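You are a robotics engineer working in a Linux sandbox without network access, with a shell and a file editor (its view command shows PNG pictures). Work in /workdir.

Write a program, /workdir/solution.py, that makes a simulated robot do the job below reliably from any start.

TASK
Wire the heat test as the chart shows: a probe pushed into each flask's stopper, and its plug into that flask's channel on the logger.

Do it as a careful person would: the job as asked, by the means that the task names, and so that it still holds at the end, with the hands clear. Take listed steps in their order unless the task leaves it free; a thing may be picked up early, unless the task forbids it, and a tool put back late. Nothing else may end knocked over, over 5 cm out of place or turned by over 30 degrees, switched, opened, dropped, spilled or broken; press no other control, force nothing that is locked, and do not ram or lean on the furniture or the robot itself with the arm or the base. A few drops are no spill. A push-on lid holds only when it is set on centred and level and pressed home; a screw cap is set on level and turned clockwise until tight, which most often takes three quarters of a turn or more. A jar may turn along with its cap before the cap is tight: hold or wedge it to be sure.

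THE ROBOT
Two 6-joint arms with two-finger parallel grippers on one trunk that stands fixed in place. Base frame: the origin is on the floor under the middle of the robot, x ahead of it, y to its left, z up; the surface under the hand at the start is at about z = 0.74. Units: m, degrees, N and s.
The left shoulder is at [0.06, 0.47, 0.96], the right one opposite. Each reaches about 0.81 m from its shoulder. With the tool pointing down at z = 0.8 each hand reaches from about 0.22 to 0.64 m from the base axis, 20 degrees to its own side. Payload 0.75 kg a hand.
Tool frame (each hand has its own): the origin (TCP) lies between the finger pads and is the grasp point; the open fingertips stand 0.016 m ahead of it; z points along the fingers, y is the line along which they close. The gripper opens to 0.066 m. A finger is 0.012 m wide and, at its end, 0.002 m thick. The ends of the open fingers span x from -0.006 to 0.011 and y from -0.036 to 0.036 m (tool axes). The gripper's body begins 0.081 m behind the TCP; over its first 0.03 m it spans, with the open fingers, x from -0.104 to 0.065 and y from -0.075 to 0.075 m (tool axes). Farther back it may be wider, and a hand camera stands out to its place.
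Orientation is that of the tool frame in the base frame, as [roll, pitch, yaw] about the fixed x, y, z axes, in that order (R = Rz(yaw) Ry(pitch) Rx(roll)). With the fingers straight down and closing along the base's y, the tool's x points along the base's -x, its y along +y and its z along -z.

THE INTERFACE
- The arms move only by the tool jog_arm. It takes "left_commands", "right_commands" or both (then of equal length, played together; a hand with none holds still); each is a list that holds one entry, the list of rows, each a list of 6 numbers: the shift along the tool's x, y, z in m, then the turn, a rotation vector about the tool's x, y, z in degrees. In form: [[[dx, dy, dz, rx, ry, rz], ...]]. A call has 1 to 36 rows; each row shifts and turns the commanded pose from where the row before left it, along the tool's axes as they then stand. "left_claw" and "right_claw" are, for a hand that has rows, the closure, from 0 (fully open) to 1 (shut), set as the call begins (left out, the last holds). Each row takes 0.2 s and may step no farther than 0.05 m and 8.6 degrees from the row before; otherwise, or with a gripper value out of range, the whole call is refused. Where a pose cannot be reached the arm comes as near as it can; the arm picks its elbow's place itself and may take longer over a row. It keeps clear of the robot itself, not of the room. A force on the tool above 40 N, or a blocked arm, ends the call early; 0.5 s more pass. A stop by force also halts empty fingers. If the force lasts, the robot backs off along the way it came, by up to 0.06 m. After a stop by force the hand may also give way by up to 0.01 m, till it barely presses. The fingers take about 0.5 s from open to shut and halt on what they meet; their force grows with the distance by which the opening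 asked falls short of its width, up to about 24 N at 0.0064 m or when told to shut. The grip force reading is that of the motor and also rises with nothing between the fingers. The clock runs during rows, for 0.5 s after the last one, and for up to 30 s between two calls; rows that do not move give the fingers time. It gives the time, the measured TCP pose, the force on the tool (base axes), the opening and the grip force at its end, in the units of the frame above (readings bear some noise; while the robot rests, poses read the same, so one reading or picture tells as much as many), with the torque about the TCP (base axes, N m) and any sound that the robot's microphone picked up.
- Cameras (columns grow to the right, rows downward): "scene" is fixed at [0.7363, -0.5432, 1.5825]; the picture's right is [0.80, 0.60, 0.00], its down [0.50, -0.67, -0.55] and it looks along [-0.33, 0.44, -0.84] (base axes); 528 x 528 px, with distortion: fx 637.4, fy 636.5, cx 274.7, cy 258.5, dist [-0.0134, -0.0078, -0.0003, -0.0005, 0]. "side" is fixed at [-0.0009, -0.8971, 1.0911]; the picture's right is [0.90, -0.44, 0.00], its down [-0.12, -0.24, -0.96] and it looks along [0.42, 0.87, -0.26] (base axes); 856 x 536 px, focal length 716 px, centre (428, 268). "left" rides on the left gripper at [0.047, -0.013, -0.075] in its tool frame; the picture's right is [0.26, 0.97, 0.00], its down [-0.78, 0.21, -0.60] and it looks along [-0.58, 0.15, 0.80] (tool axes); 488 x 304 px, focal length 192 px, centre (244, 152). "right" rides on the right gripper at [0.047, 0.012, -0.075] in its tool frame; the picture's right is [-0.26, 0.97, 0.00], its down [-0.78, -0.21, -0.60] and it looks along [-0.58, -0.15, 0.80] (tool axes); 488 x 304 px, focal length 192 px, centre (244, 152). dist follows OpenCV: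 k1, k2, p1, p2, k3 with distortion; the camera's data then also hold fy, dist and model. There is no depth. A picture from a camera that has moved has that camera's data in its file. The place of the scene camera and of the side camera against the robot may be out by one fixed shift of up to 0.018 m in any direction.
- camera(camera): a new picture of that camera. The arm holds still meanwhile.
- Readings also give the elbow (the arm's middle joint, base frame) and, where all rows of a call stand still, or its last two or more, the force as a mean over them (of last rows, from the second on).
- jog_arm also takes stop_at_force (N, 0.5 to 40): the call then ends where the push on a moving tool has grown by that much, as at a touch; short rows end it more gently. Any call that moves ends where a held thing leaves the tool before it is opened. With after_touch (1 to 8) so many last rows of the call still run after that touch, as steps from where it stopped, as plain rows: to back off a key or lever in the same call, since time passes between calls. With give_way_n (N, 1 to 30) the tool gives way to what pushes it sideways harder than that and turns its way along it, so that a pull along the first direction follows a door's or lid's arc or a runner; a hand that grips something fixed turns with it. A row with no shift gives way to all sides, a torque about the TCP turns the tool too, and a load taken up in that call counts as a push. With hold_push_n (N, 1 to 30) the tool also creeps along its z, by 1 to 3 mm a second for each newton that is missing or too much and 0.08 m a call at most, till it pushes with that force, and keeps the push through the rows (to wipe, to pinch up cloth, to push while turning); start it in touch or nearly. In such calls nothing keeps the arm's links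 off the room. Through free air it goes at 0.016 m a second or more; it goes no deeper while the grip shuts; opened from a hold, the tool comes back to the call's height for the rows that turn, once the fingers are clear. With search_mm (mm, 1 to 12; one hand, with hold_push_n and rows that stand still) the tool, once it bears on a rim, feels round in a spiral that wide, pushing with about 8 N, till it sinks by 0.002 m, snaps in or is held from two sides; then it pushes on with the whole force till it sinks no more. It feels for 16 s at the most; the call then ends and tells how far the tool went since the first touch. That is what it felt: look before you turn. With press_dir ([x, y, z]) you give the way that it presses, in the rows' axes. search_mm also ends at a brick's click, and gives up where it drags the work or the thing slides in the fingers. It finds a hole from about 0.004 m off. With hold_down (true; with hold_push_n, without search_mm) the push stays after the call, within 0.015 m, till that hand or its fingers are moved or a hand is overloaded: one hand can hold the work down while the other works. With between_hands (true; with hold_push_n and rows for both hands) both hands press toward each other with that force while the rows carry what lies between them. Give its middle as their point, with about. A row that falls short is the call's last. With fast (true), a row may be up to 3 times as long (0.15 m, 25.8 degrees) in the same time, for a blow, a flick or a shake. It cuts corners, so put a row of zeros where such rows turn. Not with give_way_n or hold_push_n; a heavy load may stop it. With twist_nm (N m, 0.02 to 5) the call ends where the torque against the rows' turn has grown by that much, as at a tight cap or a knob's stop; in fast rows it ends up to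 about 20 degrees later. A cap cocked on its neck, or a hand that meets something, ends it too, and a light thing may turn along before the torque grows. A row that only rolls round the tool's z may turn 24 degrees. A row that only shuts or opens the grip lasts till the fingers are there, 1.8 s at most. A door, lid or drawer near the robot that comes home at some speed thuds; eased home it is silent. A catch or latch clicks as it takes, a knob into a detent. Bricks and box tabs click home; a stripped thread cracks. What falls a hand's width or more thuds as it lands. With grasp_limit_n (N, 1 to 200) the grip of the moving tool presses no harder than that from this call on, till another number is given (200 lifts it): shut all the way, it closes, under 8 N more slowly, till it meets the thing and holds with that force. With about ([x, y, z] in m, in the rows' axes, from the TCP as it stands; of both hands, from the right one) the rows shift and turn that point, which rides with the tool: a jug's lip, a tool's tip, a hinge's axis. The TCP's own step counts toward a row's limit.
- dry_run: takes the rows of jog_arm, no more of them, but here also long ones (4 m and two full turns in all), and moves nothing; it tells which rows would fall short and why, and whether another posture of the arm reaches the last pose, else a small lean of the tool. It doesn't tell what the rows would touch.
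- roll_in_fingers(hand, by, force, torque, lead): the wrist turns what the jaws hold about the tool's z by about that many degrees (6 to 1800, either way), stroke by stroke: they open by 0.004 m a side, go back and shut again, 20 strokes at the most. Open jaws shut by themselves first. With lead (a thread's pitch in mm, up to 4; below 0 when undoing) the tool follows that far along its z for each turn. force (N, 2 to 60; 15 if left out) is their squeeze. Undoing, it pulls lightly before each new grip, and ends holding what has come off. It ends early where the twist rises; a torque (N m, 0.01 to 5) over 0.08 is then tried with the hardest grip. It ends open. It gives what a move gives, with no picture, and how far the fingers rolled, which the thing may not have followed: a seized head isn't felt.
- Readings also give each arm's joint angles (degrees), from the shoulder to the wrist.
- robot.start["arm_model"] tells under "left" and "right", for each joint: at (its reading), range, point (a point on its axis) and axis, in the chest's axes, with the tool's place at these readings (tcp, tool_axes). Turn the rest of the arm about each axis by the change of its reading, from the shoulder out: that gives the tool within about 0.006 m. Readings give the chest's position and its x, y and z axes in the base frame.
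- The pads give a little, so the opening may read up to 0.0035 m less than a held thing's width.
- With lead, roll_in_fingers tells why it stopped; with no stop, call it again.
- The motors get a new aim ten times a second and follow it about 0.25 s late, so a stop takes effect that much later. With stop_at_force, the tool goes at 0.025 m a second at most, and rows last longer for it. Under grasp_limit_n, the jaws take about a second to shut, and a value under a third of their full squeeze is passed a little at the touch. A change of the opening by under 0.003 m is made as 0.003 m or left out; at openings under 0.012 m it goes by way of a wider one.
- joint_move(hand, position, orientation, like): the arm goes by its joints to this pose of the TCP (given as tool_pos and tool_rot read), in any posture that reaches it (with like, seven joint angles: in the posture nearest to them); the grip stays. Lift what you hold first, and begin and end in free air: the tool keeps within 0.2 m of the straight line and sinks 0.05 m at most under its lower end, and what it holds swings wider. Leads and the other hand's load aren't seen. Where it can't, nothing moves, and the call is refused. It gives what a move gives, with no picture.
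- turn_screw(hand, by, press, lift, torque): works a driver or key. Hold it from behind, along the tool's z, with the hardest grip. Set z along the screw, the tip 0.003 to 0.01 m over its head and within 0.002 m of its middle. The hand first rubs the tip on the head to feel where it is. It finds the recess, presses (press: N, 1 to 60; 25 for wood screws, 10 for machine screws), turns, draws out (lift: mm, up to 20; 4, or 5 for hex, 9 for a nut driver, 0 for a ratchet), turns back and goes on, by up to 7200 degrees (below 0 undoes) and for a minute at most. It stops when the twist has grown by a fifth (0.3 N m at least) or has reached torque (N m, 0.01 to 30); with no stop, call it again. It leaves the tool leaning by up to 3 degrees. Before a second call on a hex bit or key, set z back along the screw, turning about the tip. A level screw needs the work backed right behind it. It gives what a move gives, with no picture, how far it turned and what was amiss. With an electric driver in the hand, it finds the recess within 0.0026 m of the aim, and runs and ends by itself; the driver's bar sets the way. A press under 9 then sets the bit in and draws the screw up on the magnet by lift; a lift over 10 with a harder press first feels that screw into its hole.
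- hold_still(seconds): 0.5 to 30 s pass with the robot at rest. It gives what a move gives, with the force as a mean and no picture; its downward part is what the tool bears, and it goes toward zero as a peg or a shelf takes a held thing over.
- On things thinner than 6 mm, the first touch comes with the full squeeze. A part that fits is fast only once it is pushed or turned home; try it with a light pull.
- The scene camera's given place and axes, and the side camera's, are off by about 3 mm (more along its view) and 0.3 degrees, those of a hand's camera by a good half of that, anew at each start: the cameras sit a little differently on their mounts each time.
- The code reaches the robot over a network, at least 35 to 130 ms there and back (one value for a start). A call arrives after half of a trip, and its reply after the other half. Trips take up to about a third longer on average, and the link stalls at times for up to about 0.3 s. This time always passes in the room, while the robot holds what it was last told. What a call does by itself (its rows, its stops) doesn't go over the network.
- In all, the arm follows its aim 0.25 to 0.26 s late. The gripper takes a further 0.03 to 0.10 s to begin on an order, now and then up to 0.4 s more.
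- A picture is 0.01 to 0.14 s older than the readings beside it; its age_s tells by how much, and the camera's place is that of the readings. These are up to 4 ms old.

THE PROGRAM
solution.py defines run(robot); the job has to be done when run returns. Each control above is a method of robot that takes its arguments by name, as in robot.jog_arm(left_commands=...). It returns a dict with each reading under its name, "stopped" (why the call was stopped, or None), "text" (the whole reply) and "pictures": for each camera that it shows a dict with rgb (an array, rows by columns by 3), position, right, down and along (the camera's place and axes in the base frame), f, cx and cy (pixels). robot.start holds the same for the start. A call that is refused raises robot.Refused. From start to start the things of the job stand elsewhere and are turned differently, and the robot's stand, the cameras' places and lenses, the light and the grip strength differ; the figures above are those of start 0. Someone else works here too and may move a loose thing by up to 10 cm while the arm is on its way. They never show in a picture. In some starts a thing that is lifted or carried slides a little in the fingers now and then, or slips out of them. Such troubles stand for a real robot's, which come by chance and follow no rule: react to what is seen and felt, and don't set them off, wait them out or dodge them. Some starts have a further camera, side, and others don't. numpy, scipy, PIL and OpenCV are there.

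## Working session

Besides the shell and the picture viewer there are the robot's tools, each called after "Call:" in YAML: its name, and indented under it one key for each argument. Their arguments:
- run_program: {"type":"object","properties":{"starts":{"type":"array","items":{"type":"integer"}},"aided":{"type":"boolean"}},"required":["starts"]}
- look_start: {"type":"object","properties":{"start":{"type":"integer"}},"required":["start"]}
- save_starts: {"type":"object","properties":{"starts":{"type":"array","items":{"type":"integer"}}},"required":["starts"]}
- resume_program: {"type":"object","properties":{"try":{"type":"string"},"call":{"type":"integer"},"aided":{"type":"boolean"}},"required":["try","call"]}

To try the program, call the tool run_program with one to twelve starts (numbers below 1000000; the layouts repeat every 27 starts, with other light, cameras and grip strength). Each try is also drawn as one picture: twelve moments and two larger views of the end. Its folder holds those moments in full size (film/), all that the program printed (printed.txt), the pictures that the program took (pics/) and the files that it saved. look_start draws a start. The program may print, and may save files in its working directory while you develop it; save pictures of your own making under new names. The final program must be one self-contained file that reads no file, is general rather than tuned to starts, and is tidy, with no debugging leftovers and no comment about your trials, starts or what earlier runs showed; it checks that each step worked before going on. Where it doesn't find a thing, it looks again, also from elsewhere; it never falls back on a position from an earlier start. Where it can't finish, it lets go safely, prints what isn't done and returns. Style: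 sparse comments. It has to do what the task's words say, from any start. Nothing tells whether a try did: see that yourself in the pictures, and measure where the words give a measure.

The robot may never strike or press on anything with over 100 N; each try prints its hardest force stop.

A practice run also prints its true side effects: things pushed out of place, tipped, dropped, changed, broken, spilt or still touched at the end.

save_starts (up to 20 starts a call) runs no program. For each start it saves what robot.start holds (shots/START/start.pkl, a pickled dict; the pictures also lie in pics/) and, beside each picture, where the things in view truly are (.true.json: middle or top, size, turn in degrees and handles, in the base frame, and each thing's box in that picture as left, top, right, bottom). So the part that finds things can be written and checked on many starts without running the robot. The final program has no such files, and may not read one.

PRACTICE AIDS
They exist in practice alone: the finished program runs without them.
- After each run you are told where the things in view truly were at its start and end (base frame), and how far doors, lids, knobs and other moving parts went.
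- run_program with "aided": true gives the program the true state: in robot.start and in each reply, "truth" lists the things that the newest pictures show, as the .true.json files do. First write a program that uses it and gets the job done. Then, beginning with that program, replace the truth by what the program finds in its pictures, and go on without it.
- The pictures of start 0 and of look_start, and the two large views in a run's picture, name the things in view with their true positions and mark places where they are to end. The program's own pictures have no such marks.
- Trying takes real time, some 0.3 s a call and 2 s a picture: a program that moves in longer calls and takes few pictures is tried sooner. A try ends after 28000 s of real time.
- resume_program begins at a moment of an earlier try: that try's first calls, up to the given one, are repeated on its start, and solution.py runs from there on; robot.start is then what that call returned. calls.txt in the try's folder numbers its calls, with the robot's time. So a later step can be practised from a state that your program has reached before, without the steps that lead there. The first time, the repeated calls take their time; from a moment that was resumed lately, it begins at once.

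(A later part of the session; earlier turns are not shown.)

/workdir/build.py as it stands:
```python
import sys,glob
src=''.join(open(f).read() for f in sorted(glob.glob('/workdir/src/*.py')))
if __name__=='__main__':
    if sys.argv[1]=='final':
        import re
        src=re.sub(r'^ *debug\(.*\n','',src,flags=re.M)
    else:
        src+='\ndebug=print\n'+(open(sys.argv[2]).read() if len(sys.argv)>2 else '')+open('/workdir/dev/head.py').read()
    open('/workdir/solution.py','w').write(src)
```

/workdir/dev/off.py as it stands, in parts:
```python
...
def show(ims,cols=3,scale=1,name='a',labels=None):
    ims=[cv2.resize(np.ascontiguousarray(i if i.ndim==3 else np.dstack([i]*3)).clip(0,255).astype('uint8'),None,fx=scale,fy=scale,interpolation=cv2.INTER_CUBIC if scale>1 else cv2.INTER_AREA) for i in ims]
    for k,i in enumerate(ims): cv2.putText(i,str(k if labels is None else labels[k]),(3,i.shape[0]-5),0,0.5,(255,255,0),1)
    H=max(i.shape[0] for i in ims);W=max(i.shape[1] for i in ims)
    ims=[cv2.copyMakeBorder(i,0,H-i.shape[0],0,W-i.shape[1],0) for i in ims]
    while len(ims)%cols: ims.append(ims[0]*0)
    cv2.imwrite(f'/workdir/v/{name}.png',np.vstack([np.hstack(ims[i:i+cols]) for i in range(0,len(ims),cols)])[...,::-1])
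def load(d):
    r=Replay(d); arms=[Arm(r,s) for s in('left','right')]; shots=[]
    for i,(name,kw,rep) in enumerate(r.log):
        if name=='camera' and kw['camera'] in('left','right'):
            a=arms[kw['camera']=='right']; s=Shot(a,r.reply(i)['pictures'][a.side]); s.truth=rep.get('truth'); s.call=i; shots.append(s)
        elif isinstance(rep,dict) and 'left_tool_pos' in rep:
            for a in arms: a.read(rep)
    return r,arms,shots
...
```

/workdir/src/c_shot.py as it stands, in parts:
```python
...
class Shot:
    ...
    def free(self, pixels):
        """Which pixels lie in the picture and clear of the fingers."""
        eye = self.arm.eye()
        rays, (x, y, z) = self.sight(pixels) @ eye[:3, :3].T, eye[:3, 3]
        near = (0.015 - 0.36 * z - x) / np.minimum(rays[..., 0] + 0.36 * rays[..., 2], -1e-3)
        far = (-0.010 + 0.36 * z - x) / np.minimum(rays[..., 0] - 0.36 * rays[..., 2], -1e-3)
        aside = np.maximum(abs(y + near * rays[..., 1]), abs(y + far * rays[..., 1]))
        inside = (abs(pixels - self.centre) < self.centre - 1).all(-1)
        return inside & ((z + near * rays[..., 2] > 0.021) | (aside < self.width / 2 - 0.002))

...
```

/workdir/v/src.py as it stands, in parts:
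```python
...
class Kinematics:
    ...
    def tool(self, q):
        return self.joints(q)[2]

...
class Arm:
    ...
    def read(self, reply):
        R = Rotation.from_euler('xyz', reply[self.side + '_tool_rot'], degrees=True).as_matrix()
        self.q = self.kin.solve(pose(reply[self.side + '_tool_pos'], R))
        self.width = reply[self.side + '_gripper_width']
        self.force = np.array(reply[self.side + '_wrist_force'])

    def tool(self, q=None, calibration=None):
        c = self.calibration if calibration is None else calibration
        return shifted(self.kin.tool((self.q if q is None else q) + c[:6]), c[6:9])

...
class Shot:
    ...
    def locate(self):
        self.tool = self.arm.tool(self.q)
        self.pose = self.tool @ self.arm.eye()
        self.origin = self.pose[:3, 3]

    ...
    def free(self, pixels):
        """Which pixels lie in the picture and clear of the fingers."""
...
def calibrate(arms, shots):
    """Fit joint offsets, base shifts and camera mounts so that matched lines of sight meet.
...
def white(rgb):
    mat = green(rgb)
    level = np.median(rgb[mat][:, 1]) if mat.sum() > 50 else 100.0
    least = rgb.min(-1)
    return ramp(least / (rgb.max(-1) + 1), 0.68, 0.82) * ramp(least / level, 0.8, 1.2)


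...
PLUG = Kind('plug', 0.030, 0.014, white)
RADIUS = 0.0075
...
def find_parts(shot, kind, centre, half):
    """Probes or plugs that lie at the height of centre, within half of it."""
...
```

```bash
cd /workdir && cat src/d_read.py src/e_room.py src/f_grasp.py src/g_job.py
```

```text
def find_chart(points, logger):
    """Foot and normal of the leaning card behind the logger, from triangulated features."""
    local = apply(inverse(logger), points)
    points = points[(abs(local - [0.22, 0, 0.11]) < [0.18, 0.35, 0.14]).all(1)]
    if len(points) < 40:
        raise Trouble('the chart was not found')
    picks = points[np.random.default_rng(0).integers(len(points), size=(2000, 3))]
    normals = unit(np.cross(picks[:, 1] - picks[:, 0], picks[:, 2] - picks[:, 0]) + 1e-12)
    normals *= -np.sign(normals[:, :1])
    on = abs(points @ normals.T - (picks[:, 0] * normals).sum(1)) < 0.003
    card = points[on[:, (on.sum(0) * (normals[:, 0] < -0.6) * (normals[:, 2] > 0.2)).argmax()]]
    middle = card.mean(0)
    normal = np.linalg.svd(card - middle, full_matrices=False)[2][2]
    normal *= -np.sign(normal[0])
    down = np.cross(unit(np.cross(Z, normal)), normal)
    return middle + down * (logger[2, 3] - LOGGER_HEIGHT - middle[2]) / down[2], normal


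def ink_of(rgb, size):
    """0 on the paper, near 1 on print narrower than size."""
    grey = np.nan_to_num(rgb.max(-1))
    paper = ndimage.uniform_filter(ndimage.grey_closing(grey, size), size // 2)
    return np.clip(1 - grey / (paper + 1), 0, 1)


def glyph(ink, blob):
    """A digit's picture, brought to a standard place and size."""
    ink = ndimage.binary_dilation(blob, iterations=2) * ramp(ink / np.percentile(ink[blob], 85), 0.25, 0.9)
    places = np.dstack(np.mgrid[:ink.shape[0], :ink.shape[1]])
    middle = np.tensordot(ink, places, 2) / ink.sum()
    spread = np.sqrt(np.tensordot(ink, (places - middle) ** 2, 2) / ink.sum())
    grid = np.dstack(np.mgrid[-2.1:2.1:42j, -2.4:2.4:28j]) * spread + middle
    picture = ndimage.map_coordinates(ink, np.moveaxis(grid, -1, 0), order=1)
    return unit((ndimage.gaussian_filter(picture, 1.3) - ndimage.gaussian_filter(picture, 5)).ravel())


def socket_labels(shots, logger, sockets):
    labels = []
    back, right = logger[:3, 0], -logger[:3, 1]
    for socket in sockets:
        ink = ink_of(mosaic(shots, sheet(socket + 0.048 * back - 0.015 * right, -back, right, (0.037, 0.03), 0.0005), 3), 30)
        blobs, count = ndimage.label(ink > 0.5 * ink[12:-12].max())
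        if not count:
            raise Trouble("the logger's labels were not legible")
        labels.append(glyph(ink, blobs == 1 + np.bincount(blobs[12:-12].ravel(), minlength=count + 1)[1:].argmax()))
    return np.array(labels)


def chart_columns(shots, foot, normal):
    """For each column of the chart, its large digit and the colour of the flask drawn above it."""
    right = unit(np.cross(Z, normal))
    down = np.cross(right, normal)
    rgb = mosaic(shots, sheet(foot - 0.3 * down - 0.4 * right, down, right, (0.3, 0.8), 0.001), 3)
    ink = ink_of(rgb, 24)
    blobs, _ = ndimage.label(ndimage.binary_opening(ink > 0.42, np.ones((2, 2))))
    columns = []
    for k, (rows, cols) in enumerate(ndimage.find_objects(blobs), 1):
        height, width = rows.stop - rows.start, cols.stop - cols.start
        row, col = (rows.start + rows.stop) // 2, (cols.start + cols.stop) // 2
        if not (34 < height < 54 and 10 < width < 36 and 200 < row < 275 and 40 < col < 760):
            continue
        paper = np.median(rgb[row - 70:row - 38, col - 30:col + 30], (0, 1))
        icon = np.median(rgb[row - 145:row - 105, col - 7:col + 8], (0, 1))
        if (blobs[rows, cols] == k).mean() > 0.35 and paper.min() > 0.75 * paper.max() and np.isfinite(icon).all():
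            columns.append((row, glyph(ink, blobs == k), icon / paper))
    line = np.median([row for row, _, _ in columns] or 0)
    return [column[1:] for column in columns if abs(column[0] - line) < 10]


def flask_colour(shots, hole):
    colours = []
    for shot in shots:
        facing = unit((shot.origin - hole) * [1, 1, 0])
        points = hole + FLASK_RADIUS * facing - np.linspace(0.04, 0.09, 6)[:, None] * Z
        if facing[0] < -0.55 and 0.07 < length((shot.origin - hole)[:2]) < 0.4 and shot.sees(points).all():
            colours.append(shot.sample(points))
    if not colours:
        raise Trouble("a flask's colour was not seen")
    return np.median(np.vstack(colours), 0)


def colour_marks(colours):
    colours = np.array(colours) / np.max(colours) + 0.06
    light = np.log(colours.max(1, keepdims=True))
    return np.hstack([colours / colours.sum(1, keepdims=True), 0.15 * (light - light.mean())])


def pair_up(cost):
    """The cheapest column for each row, and how much dearer any other choice would be."""
    rows, columns = linear_sum_assignment(cost)
    others = []
    for i, j in zip(rows, columns):
        barred = cost.copy()
        barred[i, j] = 1e3
        others.append(barred[linear_sum_assignment(barred)].sum())
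    return columns, min(others) - cost[rows, columns].sum()


def read_chart(shots, room):
    """Pairs of a socket's index and the index of the flask that belongs to it."""
    columns = chart_columns(shots, *room.chart)
    if len(columns) != len(room.holes) or not columns:
        raise Trouble(f'{len(columns)} entries were seen on the chart, and {len(room.holes)} flasks')
    digits, icons = zip(*columns)
    likeness = np.array(digits) @ socket_labels(shots, room.logger_frame(), room.sockets).T
    sockets, digit_margin = pair_up(1 - likeness)
    flasks, colour_margin = pair_up(length(
        colour_marks(icons)[:, None] - colour_marks([flask_colour(shots, hole) for hole in room.holes])))
    debug('chart', likeness[np.arange(len(sockets)), sockets].round(2), round(digit_margin, 2), round(colour_margin, 2))
    if digit_margin < 0.05 or colour_margin < 0.1:
        raise Trouble('the chart was not clearly legible')
    return sorted(zip(sockets, flasks))


def box_points(low, high, step=0.014):
    """Points on the faces of a box."""
    axes = [np.linspace(a, b, max(2, int((b - a) / step) + 2)) for a, b in zip(low, high)]
    points = np.stack(np.meshgrid(*axes), -1).reshape(-1, 3)
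    return points[((points == low) | (points == high)).any(1)]


BODY = np.vstack([box_points((-0.032, -0.076, -0.111), (0.037, 0.076, -0.080), 0.02),
                  box_points((-0.106, -0.022, -0.138), (-0.050, 0.022, -0.094), 0.025),
                  box_points((0.036, -0.026, -0.090), (0.064, 0.026, -0.062), 0.03),
                  box_points((-0.040, -0.040, -0.235), (0.040, 0.040, -0.120), 0.05)])


def finger_points(width):
    return np.array([(0.002 + x * (0.006 + min(0.36 * d, 0.022)), y * (width / 2 + thick), 0.016 - d)
                     for d in (0, 0.005, 0.012, 0.022, 0.035, 0.05, 0.065, 0.08) for x in (-1, 0, 1) for y in (-1, 1)
                     for thick in (0, 0.002 + min(0.5 * d, 0.036))])


def post_distance(points, top, radius):
    return np.maximum(length(points[..., :2] - top[:2]) - radius, points[..., 2] - top[2])


def rod_distance(points, a, b, radius):
    t = np.clip((points - a) @ (b - a) / ((b - a) @ (b - a)), 0, 1)
    return length(points - a - t[..., None] * (b - a)) - radius


class Room:
    """What the hands have to keep clear of."""
    DECK_FRONT, DECK_TOP = 0.18, 0.835

    def __init__(self, arms):
        self.arms = arms
        self.table = 0.74
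        self.holes = []
        self.sockets = None
        self.chart = None
        self.standing = []

    def logger_frame(self):
        """At the middle of the sockets; x leads away from the robot."""
        left = unit((self.sockets[0] - self.sockets[-1]) * [1, 1, 0])
        return pose(self.sockets.mean(0), np.c_[np.cross(left, Z), left, Z])

    def distance(self, points):
        """From points to the nearest thing that stands on the table or belongs to the robot's stand."""
        gaps = [np.maximum(points[..., 0] - self.DECK_FRONT, points[..., 2] - self.DECK_TOP)]
        gaps += [post_distance(points, arm.kin.shoulder + 0.04 * Z, 0.085) for arm in self.arms]
        for hole in self.holes:
            gaps += [post_distance(points, hole, STOPPER_RADIUS),
                     post_distance(points, hole - 0.016 * Z, FLASK_RADIUS + 0.003)]
        gaps += [post_distance(points, top, RADIUS) for top in self.standing]
        if self.sockets is not None:
            local = apply(inverse(self.logger_frame()), points)
            gaps.append((abs(local - [0.035, 0, -LOGGER_HEIGHT]) - [0.061, 0.126, LOGGER_HEIGHT]).max(-1))
        if self.chart is not None:
            foot, normal = self.chart
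            gaps.append(np.maximum((points - foot) @ normal, points[..., 2] - foot[2] - 0.28))
        return np.min(gaps, 0)

    def clearance(self, arm, q, width, load=None):
        """The least gap around the arm, its hand and its load for each row of joint angles."""
        elbow, wrist, tool = arm.kin.joints(q + arm.calibration[:6])
        fingers = finger_points(width) if load is None else np.vstack([finger_points(width), load])
        body = apply(tool, BODY)
        points = np.concatenate([body, apply(tool, fingers)], 1)
        forearm = np.linspace(elbow, wrist, 6, axis=1)
        other = self.arms[arm is self.arms[0]]
        elbow, wrist, tool = other.kin.joints(other.q)
        both = np.concatenate([body[:, ::3], forearm], 1)
        return np.min([self.distance(points).min(1), self.distance(forearm).min(1) - 0.04,
                       body[..., 2].min(1) - self.table, points[..., 2].min(1) - self.table + 0.008,
                       rod_distance(both, elbow, wrist, 0.08).min(1),
                       rod_distance(both, wrist, tool[:3, 3], 0.11).min(1)], 0)

    def passable(self, arm, stops, load):
        """Whether a path through these joint angles stays clear, with more margin away from its ends."""
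        q = np.vstack([np.linspace(a, b, 2 + int(abs(b - a).max() / (2.5 * DEG))) for a, b in zip(stops, stops[1:])])
        gap = self.clearance(arm, q, arm.width, load)
        gone = np.r_[0, np.cumsum(length(np.diff(arm.kin.tool(q)[:, :3, 3], axis=0)))]
        ends = np.minimum(gap[0] + 0.25 * np.maximum(gone - 0.1, 0), gap[-1] + 0.25 * np.maximum(gone[-1] - gone - 0.1, 0))
        return (gap > np.minimum(0.022, 0.75 * ends - 0.002)).all()

    def travel(self, arm, T, load=None, tether=None):
        """Carry the hand to a pose, over or around what is in the way; tether is a place to stay near."""
        goal = arm.solve(T)

        def detours(T):
            found = [(0, [])]
            for up in (0.04, 0.09, 0.15, 0.22, 0.3):
                for inward in (0, 0.4, 0.8):
                    p = T[:3, 3] + up * Z + inward * ([0.33, 0.3 * arm.sign, 0] - T[:3, 3] * [1, 1, 0])
                    if tether is not None:
                        slack = max(0.47, length(T[:3, 3] - tether) - 0.3 * up)
                        p = tether + unit(p - tether) * min(length(p - tether), slack)
                    q = arm.solve(pose(p, T[:3, :3]))
                    if arm.kin.room(q) > 2 * DEG and p[2] < 1.16:
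                        found.append((length(p - T[:3, 3]), [q]))
            return found

        if arm.kin.room(goal) > 0:
            routes = [(a + b, out + back + [goal]) for a, out in detours(arm.tool()) for b, back in detours(T)]
            for _, stops in sorted(routes, key=lambda route: route[0]):
                if self.passable(arm, [arm.q] + stops, load):
                    for q in stops:
                        arm.move(q, 0.035 if load is None else 0.022)
                    return
        raise Trouble(f'no free way for the {arm.side} hand')


Grasp = namedtuple('Grasp', 'tilt bank skew depth')
Hold = namedtuple('Hold', 'front axis')
WORK_TILT = 41 * DEG
GAPE = 0.027
SETBACK = 0.011


def grasp_pose(kind, centre, axis, grasp):
    """The tool pose for a grasp, with the camera on the side of the tip; also where the part then lies in the hand."""
    tilt, bank, skew, depth = (np.asarray(v, float) for v in grasp)
    R = aimed(np.arctan2(axis[..., 1], axis[..., 0]) + np.pi + skew, -tilt, bank)
    along = np.stack([np.cos(tilt), 0 * tilt, np.sin(tilt)], -1)
    share = ramp(tilt, 0, 25 * DEG)[..., None]
    pinch = 0.016 * Z + (0.002 - 0.006 * share) * X - depth[..., None] * np.cross(along, Y)
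    setback = kind.body / 2 + share * (SETBACK - kind.body / 2)
    T = pose(centre + axis * (kind.body / 2 - setback) - (R @ pinch[..., None])[..., 0], R)
    return T, Hold(pinch + setback * along, along)


def part_points(kind, front, axis):
    return front + np.linspace(-kind.body - BOOT, kind.pin, 9)[:, None] * axis


def grasp_choices(working):
    """Grasps that suit the insertion, or any that will do to shift a part; best first."""
    tilts, banks, skews = ((41, 45, 38), (0, 8, 15, 21), (0, 8, 15)) if working else (
        (-20, 0, 20, 35), (0, 10, 20, 28, 35), (0, 12, 24))
    rows = np.array([(t, b * i, s * j) for t in tilts for b in banks for s in skews
                     for i in (1, -1)[:1 + (b > 0)] for j in (1, -1)[:1 + (s > 0)]], float)
    cost = abs(rows - [tilts[0] if working else 15, 0, 0]) @ [1.5 if working else 0.3, 1.2, 1]
    tilt, bank, skew = np.radians(rows[np.argsort(cost)]).T
    depth = np.minimum((RADIUS - 0.0095 * np.sin(abs(bank))) / np.cos(bank), 0.0055)
    return Grasp(tilt, bank, skew, depth), np.sort(cost)


def plan_grasp(room, arm, kind, part, others, working):
    """The cheapest grasp that is in reach and free of collision, with its cost; None if there is none."""
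    grasps, cost = grasp_choices(working)
    T, _ = grasp_pose(kind, part.centre, part.axis, grasps)
    q, above = arm.solve(T), arm.solve(shifted(T, 0.05 * Z))
    slack = np.minimum(arm.kin.room(q), arm.kin.room(above))
    ok = np.flatnonzero(slack > 4 * DEG)
    if not len(ok):
        return None
    gap = np.minimum(room.clearance(arm, q[ok], GAPE), room.clearance(arm, above[ok], GAPE))
    cost = cost[ok] + 2000 * np.maximum(0.012 - gap, 0) + np.maximum(12 - slack[ok] / DEG, 0)
    hand = apply(T[ok], np.vstack([finger_points(GAPE), BODY]))
    for other in others:
        near = rod_distance(hand, other.centre - 0.018 * other.axis, other.centre + 0.018 * other.axis, RADIUS).min(1)
        cost += 4000 * np.maximum(0.002 - near, 0)
    cost[gap < 0.0045] = np.inf
    best = cost.argmin()
    return (Grasp(*(v[ok[best]] for v in grasps)), cost[best]) if np.isfinite(cost[best]) else None


# x, y, z, yaw, tilt and bank of the left hand; the right one mirrors them.
SURVEY = [(0.30, 0.20, 1.05, 0, -10, 0), (0.40, 0.16, 1.04, -30, -15, 0), (0.42, 0.14, 1.00, -15, 20, 0),
          (0.34, 0.20, 1.00, 10, 35, 0), (0.42, 0.30, 1.08, -35, 30, 0), (0.36, 0.36, 1.12, -40, 0, -20),
          (0.42, 0.40, 1.02, 0, -15, 0), (0.28, 0.40, 1.00, 20, -20, 0), (0.30, 0.30, 0.98, -70, -35, 0),
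          (0.38, 0.26, 1.00, -90, -45, 0), (0.36, 0.18, 1.06, -90, -20, 20), (0.30, 0.14, 1.10, -45, 5, 15)]


class Job:
    def __init__(self, robot):
        self.arms = self.left, self.right = [Arm(robot, side) for side in ('left', 'right')]
        self.room = Room(self.arms)
        self.parts = {PROBE: [], PLUG: []}

    def park(self, arm):
        self.room.travel(arm, pose([0.30, 0.42 * arm.sign, 1.08], aimed(0, 0)))

    def survey(self):
        """Calibrate both arms, find the logger and the flasks, and read the chart."""
        room, shots = self.room, []
        for arm in self.arms:
            arm.move(arm.solve(pose([0.30, 0.42 * arm.sign, 1.08], aimed(0, 0))), 0.035)
        for arm in self.arms:
            arm.jaws(arm.OPENING)
            for x, y, z, yaw, tilt, bank in SURVEY:
                R = aimed(arm.sign * yaw * DEG, tilt * DEG, arm.sign * bank * DEG)
                arm.move(arm.solve(pose([x, arm.sign * y, z], R)), 0.035)
                shots.append(arm.shoot())
            self.park(arm)
        points = calibrate(self.arms, shots)
        room.sockets = find_sockets(shots, np.array([0.52, -0.08, room.table + LOGGER_HEIGHT]), (0.17, 0.42))
        room.table = np.median(room.sockets[:, 2]) - LOGGER_HEIGHT
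        holes = find_flasks(shots, np.array([0.54, 0.22, room.table + FLASK_HEIGHT]), (0.16, 0.36))
        room.holes = sorted(holes, key=lambda hole: length(hole - room.sockets[0]))
        room.chart = find_chart(points, room.logger_frame())
        self.wiring = read_chart(shots, room)
        for kind, y in ((PROBE, 0.33), (PLUG, -0.3)):
            self.parts[kind] = self.gather(shots, kind, np.array([0.38, y, 0]), (0.22, 0.32))
        debug('table', room.table, 'wiring', np.array(self.wiring).T.tolist(), [len(p) for p in self.parts.values()])

    def gather(self, shots, kind, centre, half):
        """The parts that lie on the table in these pictures, each from its best view."""
        centre = np.r_[centre[:2], self.room.table + RADIUS]
        parts = []
        for part in sorted((p for shot in shots for p in find_parts(shot, kind, centre, half)), key=lambda p: -p.score):
            if part.score > 0.25 and self.room.distance(part.centre + 0.02 * Z) > 0 and all(
                    rod_distance(part.centre, p.centre - 0.02 * p.axis, p.centre + 0.02 * p.axis, 0.012) > 0 for p in parts):
                parts.append(part)
        return parts

    def refind(self, arm, kind, part, within):
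        near = [p for p in self.gather([arm.shoot()], kind, part.centre, 0.03) if length(p.centre - part.centre) < within]
        if not near:
            raise Trouble(f'the {kind.name} is not where it was')
        return min(near, key=lambda p: length(p.centre - part.centre))

    def pinch(self, arm, kind, part, grasp):
        """Come down on a part, looking again on the way, and shut the fingers on it."""
        def above(height):
            return shifted(grasp_pose(kind, part.centre, part.axis, grasp)[0], height * Z)

        arm.jaws(GAPE)
        self.room.travel(arm, above(0.05))
        for height in (0.022, 0):
            new = self.refind(arm, kind, part, 0.012)
            debug('refind', (new.centre - part.centre) * 1e3, np.cross(part.axis, new.axis)[2] / DEG, new.score)
            part = new
            arm.glide(above(height + 0.004))
        hold = grasp_pose(kind, part.centre, part.axis, grasp)[1]
        arm.settle(above(0), hold.front, 0.0008, 3)
        debug('down', (apply(arm.tool(), hold.front) - apply(above(0), hold.front)) * 1e3)
        arm.shoot()
        arm.jaws(0)
        debug('width', arm.width)
        if not 0.0112 < arm.width < 0.0155:
            raise Trouble(f'the fingers did not close on the {kind.name} alone')
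        return hold


def run(robot):
    pass
```

```bash
cd /workdir && cat dev/off.py dev/head.py dev/e3.py; ls runs/011*; cat runs/011*/out.txt | cut -c1-220 | head -60
```

```text
import sys,glob,pickle,json,time
sys.path.insert(0,'/workdir')
from build import src
exec(compile(src,'/workdir/v/src.py','exec')); open('/workdir/v/src.py','w').write(src)
debug=print
np.set_printoptions(precision=4,suppress=True,linewidth=200)
class End(Exception): pass
class Replay:
    class Refused(Exception): pass
    def __init__(s,d):
        s.dir=glob.glob("/workdir/runs/"+(f"{int(d):03d}_*" if ":" not in str(d) else "%03d_start%s"%(int(d.split(":")[0]),d.split(":")[1])))[0]; s.start,s.log=pickle.load(open(s.dir+'/rec.pkl','rb')); s.i=0; s.npic=0
    def reply(s,i):
        r=s.log[i][2]
        if isinstance(r,str): raise s.Refused(r)
        r=dict(r); r['pictures']={k:{**p,'rgb':cv2.imdecode(p['rgb'],1)} for k,p in r['pictures'].items()}; return r
    def pics(s): return [(i,k,p) for i,l in enumerate(s.log) if l[0]=='camera' for k,p in s.reply(i)['pictures'].items()]
    def __getattr__(s,name):
        def call(**kw):
            if s.i>=len(s.log) or s.log[s.i][0]!=name: raise End((s.i,name))
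            s.i+=1; s.npic+=name=='camera'; s.last=s.reply(s.i-1); return s.last
        return call
def show(ims,cols=3,scale=1,name='a',labels=None):
    ims=[cv2.resize(np.ascontiguousarray(i if i.ndim==3 else np.dstack([i]*3)).clip(0,255).astype('uint8'),None,fx=scale,fy=scale,interpolation=cv2.INTER_CUBIC if scale>1 else cv2.INTER_AREA) for i in ims]
    for k,i in enumerate(ims): cv2.putText(i,str(k if labels is None else labels[k]),(3,i.shape[0]-5),0,0.5,(255,255,0),1)
    H=max(i.shape[0] for i in ims);W=max(i.shape[1] for i in ims)
    ims=[cv2.copyMakeBorder(i,0,H-i.shape[0],0,W-i.shape[1],0) for i in ims]
    while len(ims)%cols: ims.append(ims[0]*0)
    cv2.imwrite(f'/workdir/v/{name}.png',np.vstack([np.hstack(ims[i:i+cols]) for i in range(0,len(ims),cols)])[...,::-1])
def load(d):
    r=Replay(d); arms=[Arm(r,s) for s in('left','right')]; shots=[]
    for i,(name,kw,rep) in enumerate(r.log):
        if name=='camera' and kw['camera'] in('left','right'):
            a=arms[kw['camera']=='right']; s=Shot(a,r.reply(i)['pictures'][a.side]); s.truth=rep.get('truth'); s.call=i; shots.append(s)
        elif isinstance(rep,dict) and 'left_tool_pos' in rep:
            for a in arms: a.read(rep)
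    return r,arms,shots
def grid(x0,x1,y0,y1,z,res):
    Xs,Ys=np.meshgrid(np.arange(x1,x0,-res),np.arange(y1,y0,-res),indexing='ij'); return np.dstack([Xs,Ys,Xs*0+z])


import sys, pickle, time, traceback
np.set_printoptions(precision=4, suppress=True, linewidth=200)
class Rec:
    def __init__(s, robot):
        s.r = robot; s.start = robot.start; s.Refused = robot.Refused; s.log = []; s.npic = 0
    def __getattr__(s, name):
        def call(**kw):
            try: r = getattr(s.r, name)(**kw)
            except s.Refused as e:
                s.log.append((name, kw, str(e))); raise
            c = dict(r); c['pictures'] = {k: {**p, 'rgb': cv2.imencode('.png', np.asarray(p['rgb']))[1]} for k, p in (r.get('pictures') or {}).items()}
            s.npic += bool(c['pictures']); s.log.append((name, kw, c)); s.last = r
            return r
        return call
_run = run
def run(robot):
    rec = Rec(robot); old = sys.stdout
    class Out:
        def __init__(s): s.f = open('out.txt', 'w', buffering=1); s.nl = True
        def write(s, t):
            if s.nl and t: s.f.write('[c%d p%d] ' % (len(rec.log), rec.npic))
            s.f.write(t); s.nl = t.endswith('\n') if t else s.nl
        def flush(s): pass
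    sys.stdout = Out()
    try: _run(rec)
    except Exception: print(traceback.format_exc())
    finally:
        sys.stdout = old
        pickle.dump((robot.start, rec.log), open('rec.pkl', 'wb'))
def best_yaw(room,arm,hold,kind,P):
    beta=np.arctan2(hold.axis[0],hold.axis[2]); tip=hold.front+kind.pin*hold.axis
    yaws=np.radians(np.arange(-70,71,5)); q=arm.solve(placed(tip,P,aimed(yaws,beta))); q2=arm.solve(placed(tip,P-kind.pin*Z,aimed(yaws,beta)))
    ok=np.minimum(arm.kin.room(q),arm.kin.room(q2)); c=np.where(ok>0,np.minimum(ok/DEG,25)-0.15*abs(yaws/DEG),-99); k=c.argmax(); print('yaw',yaws[k]/DEG,(q[k]/DEG).round(),room.clearance(arm,q2[k:k+1],0.013))
    return aimed(yaws[k],beta),tip
def tap(arm,tip,P,R,off,depth,fmax,step=0.002,show=False):
    fw=unit(R[:,2]*[1,1,0]); sd=np.cross(Z,fw); H=P+off[0]*fw+off[1]*sd
    arm.glide(placed(tip,H+0.005*Z,R)); arm.settle(placed(tip,H+0.002*Z,R),tip,0.0004); F0=arm.force.copy(); e0=(apply(arm.tool(),tip)-H)*1e3
    for k in range(40):
        t=apply(arm.tool(),tip); arm.glide(placed(tip,np.r_[H[:2],t[2]-step],R),0.004); t=apply(arm.tool(),tip)-H
        if show: print('   ',(np.array([t@fw,t@sd,t[2]])*1e3).round(1),(arm.force-F0).round(1),arm.width,[l for l in arm.robot.last['text'].split('\n') if 'sound' in l or 'click' in l])
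        if -t[2]>depth or arm.force[2]-F0[2]>fmax: break
    print('tap',np.array(off)*1e3,'e0',e0.round(1),'end',(np.array([t@fw,t@sd,t[2]])*1e3).round(1),(arm.force-F0).round(1),k); arm.shoot()
    return H
def run(robot):
    job=Job(robot); job.survey(); room=job.room
    for arm,kind,P,size in((job.right,PLUG,room.sockets[0],SOCKET),(job.left,PROBE,room.holes[1],HOLE)):
        parts=sorted(job.parts[kind],key=lambda p:-p.centre[0]); plans=[plan_grasp(room,arm,kind,p,[o for o in parts if o is not p],True) for p in parts]
        print([(p.centre[:2].round(3).tolist(),g and ((np.array(g[0][:3])/DEG).round().tolist(),round(g[1]))) for p,g in zip(parts,plans)])
        k=next(i for i,g in enumerate(plans) if g and g[1]<5)
        hold=job.pinch(arm,kind,parts[k],plans[k][0]); arm.shoot(); arm.glide(shifted(arm.tool(),0.06*Z)); arm.shoot()
        R,tip=best_yaw(room,arm,hold,kind,P); fw=unit(R[:,2]*[1,1,0]); load=part_points(kind,*hold)
        room.travel(arm,placed(tip,P-0.05*fw+0.03*Z,R),load); shots=[]
        for d in((-0.05,0.03),(-0.03,0.012),(-0.015,0.012),(0,0.008)):
            arm.glide(placed(tip,P+d[0]*fw+d[1]*Z,R)); shots.append(arm.shoot()); s=find_spot(shots[-1],P,size,0.006); print('spot',None if s is None else (s-P)*1e3)
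            if s is not None and d[0]==-0.03: H=s
        for off in [(0,0),(1.5,0),(3,0),(-1.5,0),(-3,0),(0,1.5),(0,3),(0,-1.5),(0,-3)]:
            Hk=tap(arm,tip,H,R,np.array(off)/1e3,0.005,5); arm.glide(placed(tip,Hk+0.006*Z,R),0.004)
        tap(arm,tip,H,R,(0,0),kind.pin+0.004,22,0.003,True)
        arm.glide(arm.tool()); arm.relax(); arm.shoot(); arm.jaws(0.03); arm.shoot(); T=arm.tool()
        for d in(0.02,0.05,0.09): arm.glide(shifted(T,-d*fw+0.3*d*Z)); arm.shoot()
        robot.camera(camera='scene'); job.park(arm); robot.camera(camera='scene')
calls.txt
film
film.png
out.txt
pics
printed.txt
rec.pkl
solution.py
[c54 p24] calibration 6740 3114 0.15616168427351823 
[c54 p24]  [[ 0.34   -0.1718 -0.2881 -0.4223  0.8934 -5.6676  0.0634 -0.0789 -0.2412 -0.3142 -0.0196 -0.0064 -0.0107 -0.0368 -0.0491]
 [ 1.0192 -0.0617 -0.1238 -2.3455 -0.263  -0.2054 -0.0634  0.0789  0.2412  0.365  -0.6034  0.7515  0.0136 -0.0146 -0.0204]]
[c54 p24] socket row 0.4878491
[c54 p24] holes [0.171, 0.167, 0.164, 0.162, 0.154, 0.068, 0.065, 0.061]
[c54 p24] chart [0.96 0.89 0.88 0.94 0.94] 0.23 0.34
[c54 p24] table 0.7422863641850286 wiring [[0, 1, 2, 3, 5], [3, 1, 4, 0, 2]] [5, 5]
[c54 p24] [([0.455, -0.265], ([41.0, -15.0, 15.0], 45)), ([0.391, -0.241], ([41.0, 0.0, 0.0], 4)), ([0.355, -0.284], ([41.0, 0.0, 0.0], 4)), ([0.319, -0.268], ([41.0, 0.0, 0.0], 4)), ([0.282, -0.299], ([41.0, 0.0, 0.0], 
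[c57 p25] Traceback (most recent call last):
  File "solution.py", line 1005, in run
    try: _run(rec)
         ~~~~^^^^^
  File "solution.py", line 967, in run
    hold=job.pinch(arm,kind,parts[k],plans[k][0]); arm.shoot(); arm.glide(shifted(arm.tool(),0.06*Z)); arm.shoot()
  File "solution.py", line 928, in pinch
    new = self.refind(arm, kind, part, 0.012)
  File "solution.py", line 917, in refind
    raise Trouble(f'the {kind.name} is not where it was')
<run_path>.Trouble: the plug is not where it was
[c57 p25] 
```

```bash
cd /workdir && cat > dev/t1.py <<'E'
exec(open('/workdir/dev/off.py').read())
r,arms,shots=load('11')
calibrate(arms,shots[:24])
s=shots[24]; s.locate()
px=np.dstack(np.meshgrid(np.arange(488),np.arange(304))).astype(float)
fr=s.free(px)
show([s.rgb, s.rgb*(0.4+0.6*fr[...,None]), white(s.rgb)*255],2,1.5)
print(s.width, s.tool[:3,3])
E
python3 dev/t1.py
```

```text
calibration 6740 3114 0.15616168427435212 
 [[ 0.34   -0.1718 -0.2881 -0.4223  0.8934 -5.6676  0.0634 -0.0789 -0.2412 -0.3142 -0.0196 -0.0064 -0.0107 -0.0368 -0.0491]
 [ 1.0192 -0.0617 -0.1238 -2.3455 -0.263  -0.2054 -0.0634  0.0789  0.2412  0.365  -0.6034  0.7515  0.0136 -0.0146 -0.0204]]
0.0269 [ 0.3927 -0.2369  0.8096]
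```

View /workdir/v/a.png

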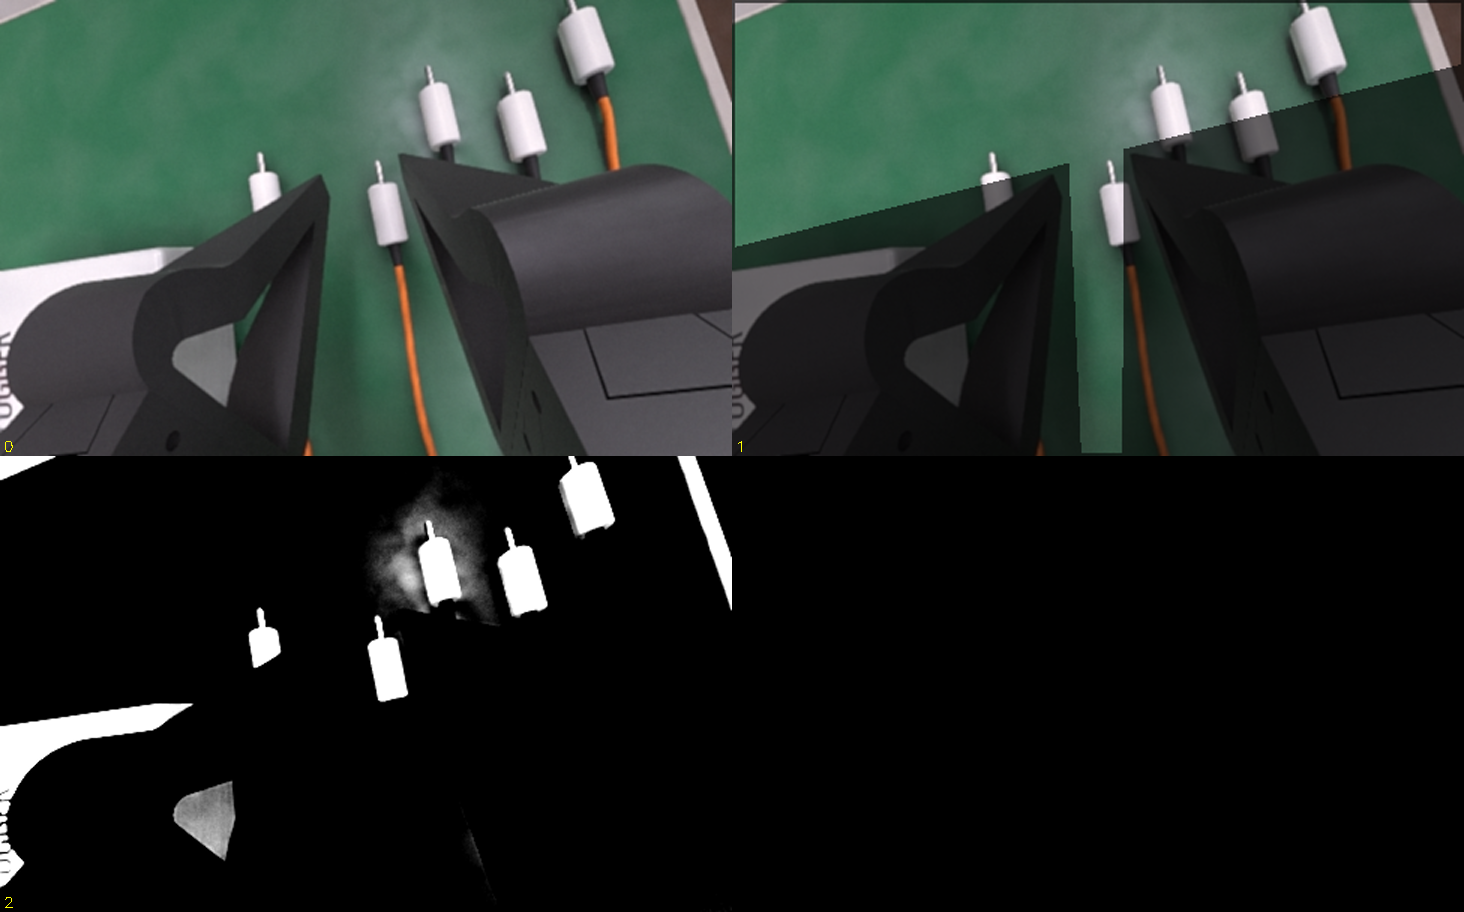

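```bash
cd /workdir && sed -i 's|(aside < self.width / 2 - 0.002))|(aside < self.width / 2 - 0.0003))|' src/c_shot.py && cat >> dev/t1.py <<'E'
print(find_parts(s,PLUG,np.array([0.391,-0.241,0.7423+RADIUS]),0.03))
E
python3 dev/t1.py && python3 build.py dev dev/e3.py
```

```text
calibration 6992 3229 0.1556242964369297 
 [[ 0.3487 -0.1825 -0.2843 -0.4233  0.8883 -5.6626  0.0636 -0.087  -0.2641 -0.3208 -0.0688 -0.0348 -0.018  -0.0328 -0.0459]
 [ 1.0133 -0.0826 -0.1142 -2.3485 -0.264  -0.2151 -0.0636  0.087   0.2641  0.2542 -0.7     0.8028  0.0045 -0.0071 -0.0124]]
0.0269 [ 0.3927 -0.2369  0.8097]
[Part(centre=array([ 0.3908, -0.2416,  0.7498]), axis=array([-0.0133, -0.9999, -0.    ]), score=np.float64(2.6946105114657164))]
```

Call:
run_program:
  starts: [15]
  aided: true

```text
start 15: the program ran to its end; ended at 446 s after 385 calls; force stops 0; side effects: none; picture: runs/012_start15/film.png
truly, at the start (base frame, m): probe lead middle [0.276, 0.024, 0.743]; temperature probe middle [0.266, 0.368, 0.747], turned 1.0 degrees; logger plug middle [0.28, -0.299, 0.747], turned -179.0 degrees; probe lead middle [0.319, 0.042, 0.743]; temperature probe middle [0.317, 0.374, 0.747], turned 0.0 degrees; logger plug middle [0.317, -0.269, 0.747], turned 180.0 degrees; probe lead middle [0.359, 0.038, 0.743]; temperature probe middle [0.361, 0.382, 0.747], turned -1.0 degrees; logger plug middle [0.353, -0.285, 0.747], turned 179.0 degrees; probe lead middle [0.396, 0.069, 0.743]; temperature probe middle [0.399, 0.401, 0.747], turned -1.0 degrees; logger plug middle [0.389, -0.242, 0.747], turned 179.0 degrees; probe lead middle [0.463, 0.059, 0.743]; temperature probe middle [0.466, 0.403, 0.747], turned -1.0 degrees; logger plug middle [0.453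, -0.264, 0.747], turned 179.0 degrees; test flask middle [0.545, 0.152, 0.839], turned -90.0 degrees
truly, at the end (base frame, m): probe lead middle [0.276, 0.024, 0.743]; temperature probe middle [0.266, 0.368, 0.747], turned 1.0 degrees; logger plug middle [0.28, -0.299, 0.747], turned -179.0 degrees; probe lead middle [0.319, 0.042, 0.743]; temperature probe middle [0.317, 0.374, 0.747], turned 0.0 degrees; logger plug middle [0.317, -0.269, 0.747], turned 180.0 degrees; probe lead middle [0.359, 0.038, 0.743]; temperature probe middle [0.361, 0.382, 0.747], turned -1.0 degrees; logger plug middle [0.353, -0.285, 0.747], turned 179.0 degrees; probe lead middle [0.519, 0.078, 0.772]; temperature probe middle [0.652, 0.124, 0.748], turned 117.0 degrees; logger plug middle [0.553, -0.043, 0.799], turned 124.0 degrees; probe lead middle [0.463, 0.059, 0.743]; temperature probe middle [0.466, 0.403, 0.747], turned -1.0 degrees; logger plug middle [0.453, -0.264, 0.747], turned 179.0 degrees; test flask middle [0.545, 0.35, 0.839], turned -90.0 degrees
```

```bash
cd /workdir && cat runs/012*/out.txt | cut -c1-200 | tail -n +7
```

```text
[c54 p24] table 0.7420615496619771 wiring [[0, 1, 2, 3, 5], [3, 1, 4, 0, 2]] [5, 5]
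[c54 p24] [([0.455, -0.265], ([41.0, -15.0, 15.0], 45)), ([0.391, -0.242], ([41.0, 0.0, 0.0], 5)), ([0.355, -0.284], ([41.0, 0.0, 0.0], 5)), ([0.319, -0.269], ([41.0, 0.0, 0.0], 5)), ([0.282, -0.3], (
[c57 p25] refind [-0.3908  0.0665  0.    ] 0.3872990459012064 2.706515439957029
[c59 p26] refind [ 0.2202 -0.1892  0.    ] 0.005410879345125235 3.192541738285838
[c63 p26] down [0.925  0.1135 1.3013]
[c65 p27] width 0.0129
[c68 p29] yaw 14.999999999999998 [ 51. -32.  65. -62.  30.  88.] [0.0017]
[c72 p30] spot [ 2.3473  0.6729 -0.    ]
[c74 p31] spot [ 3.5837 -0.0858 -0.0001]
[c76 p32] spot [ 2.3889  0.3069 -0.    ]
[c78 p33] spot [1.3916 0.1069 0.    ]
[c87 p33] tap [0. 0.] e0 [-0.7  1.1  2.1] end [-0.3 -0.4  0.8] [-3.  -4.5  5.1] 2
[c97 p34] tap [1.5 0. ] e0 [ 0.1 -0.2  1.7] end [ 1.2  0.5 -0.6] [-0.6 -0.3  5.2] 3
[c107 p35] tap [3. 0.] e0 [1.3 1.7 3.4] end [-1.8  0.6 -0.7] [-4.6 -3.8  6.4] 1
[c118 p36] tap [-1.5  0. ] e0 [-0.1 -1.   0.6] end [ 0.3  0.6 -0.7] [-0.1 -0.3  5.5] 2
[c131 p37] tap [-3.  0.] e0 [-0.1  0.7  2.9] end [ 0.8  0.3 -0.8] [-0.2 -1.6  5.3] 4
[c140 p38] tap [0.  1.5] e0 [ 0.5 -1.1  1.6] end [1.6 0.6 2.7] [-3.3 -1.8  5.8] 0
[c152 p39] tap [0. 3.] e0 [1.2 0.1 3.4] end [ 1.6 -0.4 -0.9] [-0.5 -0.1  8.9] 3
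[c164 p40] tap [ 0.  -1.5] e0 [-0.   0.   2.4] end [ 0.8 -0.  -0.9] [5.5 6.8 5.2] 6
[c178 p41] tap [ 0. -3.] e0 [ 0.1 -1.   1.4] end [ 1.   0.5 -0.7] [-2.1  0.6  6.3] 5
[c187 p42]     [2.1 0.7 2. ] [-1.1  0.4  4.4] 0.0126 []
[c188 p42]     [ 1.1  0.7 -0.6] [2.  3.2 4.7] 0.0126 []
[c189 p42]     [ 1.   0.7 -0.7] [1.  2.2 8.5] 0.0126 []
[c190 p42]     [ 0.9  0.6 -0.7] [0.2 2.1 9.3] 0.0126 []
[c191 p42]     [ 0.9  0.6 -0.7] [-0.2 -1.1  9.8] 0.0126 []
[c192 p42]     [ 0.9  0.7 -0.9] [-0.7  1.2 12.5] 0.0126 []
[c193 p42]     [ 1.   0.7 -1. ] [-0.7  1.4 14.5] 0.0126 []
[c194 p42]     [ 1.2  0.7 -1. ] [-1.7  0.1 16.6] 0.0126 []
[c195 p42]     [ 1.2  0.7 -1. ] [ 0.5  1.6 16.8] 0.0126 []
[c196 p42]     [ 1.2  0.7 -1.1] [ 2.4  3.8 16.7] 0.0126 []
[c197 p42]     [ 1.2  0.7 -1.1] [ 0.4  0.8 17.1] 0.0126 []
[c198 p42]     [ 1.2  0.7 -1.1] [-0.8 -2.1 19.2] 0.0126 []
[c199 p42]     [ 1.3  0.7 -1.4] [ 1.9  3.9 21.3] 0.0126 []
[c200 p42]     [ 1.3  0.8 -1.4] [ 3.1  3.1 21.5] 0.0126 []
[c201 p42]     [ 1.3  0.7 -1.4] [ 4.1  5.7 24.2] 0.0126 []
[c201 p42] tap [0. 0.] e0 [-0.3  0.   1.7] end [ 1.3  0.7 -1.4] [ 4.1  5.7 24.2] 14
[c216 p50] [([0.466, 0.384], ([41.0, 15.0, -15.0], 44)), ([0.399, 0.381], ([41.0, 0.0, 0.0], 3)), ([0.361, 0.362], ([41.0, 0.0, 0.0], 3)), ([0.317, 0.355], ([41.0, 0.0, 0.0], 3)), ([0.266, 0.349], ([4
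[c219 p51] refind [ 1.0828 -0.414   0.    ] -6.320021723584516 2.6437097326435195
[c221 p52] refind [-0.0101 -0.0069  0.    ] -0.05763185278076687 3.117031340426393
[c225 p52] down [ 0.5613 -0.4253 -0.6138]
[c227 p53] width 0.0136
[c230 p55] yaw 0.0 [-45. -57.  73.  48.  45. -64.] [0.0022]
[c234 p56] spot [-0.5036 -0.3753 -0.    ]
[c236 p57] spot [-0.9232  2.902   0.    ]
[c238 p58] spot [0.9226 0.1739 0.    ]
[c240 p59] spot None
[c253 p59] tap [0. 0.] e0 [-0.3  0.1  4.1] end [ 1.8 -1.1 -1.2] [ 2.9 -5.1  9.8] 6
[c265 p60] tap [1.5 0. ] e0 [-0.2  0.1  1.3] end [ 1.3 -0.7 -0.8] [-0.6  0.3  6.7] 3
[c277 p61] tap [3. 0.] e0 [-0.6  0.6  0.8] end [ 1.1  0.1 -0.9] [-10.1  10.8   5.4] 3
[c291 p62] tap [-1.5  0. ] e0 [ 0.8 -0.7  3.5] end [ 1.   0.2 -1.2] [-0.8 -0.1  5.3] 5
[c304 p63] tap [-3.  0.] e0 [0.  1.  2.4] end [ 0.8 -0.7 -1.1] [ 2.5 -3.3  7.8] 4
[c315 p64] tap [0.  1.5] e0 [-0.4  2.2  2.7] end [ 1.3 -0.5 -0.6] [ 8.1 -9.   6.7] 2
[c327 p65] tap [0. 3.] e0 [-0.9 -1.3  3.4] end [ 0.6  0.9 -0.8] [ 2.6 -2.   5.2] 3
[c341 p66] tap [ 0.  -1.5] e0 [0.7 1.3 3.1] end [ 1.2 -0.2 -0.8] [ 3.2 -3.1  5.8] 5
[c348 p67] tap [ 0. -3.] e0 [-0.2 -0.1  2.2] end [ 0.8 -1.2 -1. ] [-3.2  1.3  5.1] 2
[c357 p68]     [ 0.9  0.2 -0.3] [-3.1  0.8  0.9] 0.0133 []
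[c358 p68]     [ 1.3 -0.2 -0.7] [-3.7  1.8  2.8] 0.0133 []
[c359 p68]     [ 1.3 -0.4 -0.9] [-3.2  1.2  4.2] 0.0133 []
[c360 p68]     [ 1.9 -1.2 -1.1] [-2.   0.6  7.7] 0.0133 []
[c361 p68]     [ 0.6  0.  -1. ] [-1.7  1.6  7.3] 0.0133 []
[c362 p68]     [ 0.2  0.2 -1. ] [-4.5  3.8  5.8] 0.0133 []
[c363 p68]     [ 1.3 -0.4 -1.3] [-4.2  2.6 10.3] 0.0133 []
[c364 p68]     [ 1.5 -0.9 -1.6] [-3.5  0.3 13.7] 0.0133 []
[c365 p68]     [ 0.7 -0.3 -1.3] [ 0.6 -1.2 13.3] 0.0133 []
[c366 p68]     [ 0.8 -0.4 -1.4] [-4.4  3.9 13.1] 0.0133 []
[c367 p68]     [ 0.7 -0.4 -1.5] [-2.5  1.5 16. ] 0.0133 []
[c368 p68]     [ 0.5 -0.1 -1.5] [-2.1  1.  17.6] 0.0133 []
[c369 p68]     [ 0.7 -0.4 -1.6] [-1.8  0.9 19.1] 0.0133 []
[c370 p68]     [ 0.6 -0.5 -1.7] [-1.9  1.4 22.2] 0.0133 []
[c370 p68] tap [0. 0.] e0 [ 0.2 -0.   2. ] end [ 0.6 -0.5 -1.7] [-1.9  1.4 22.2] 13
```

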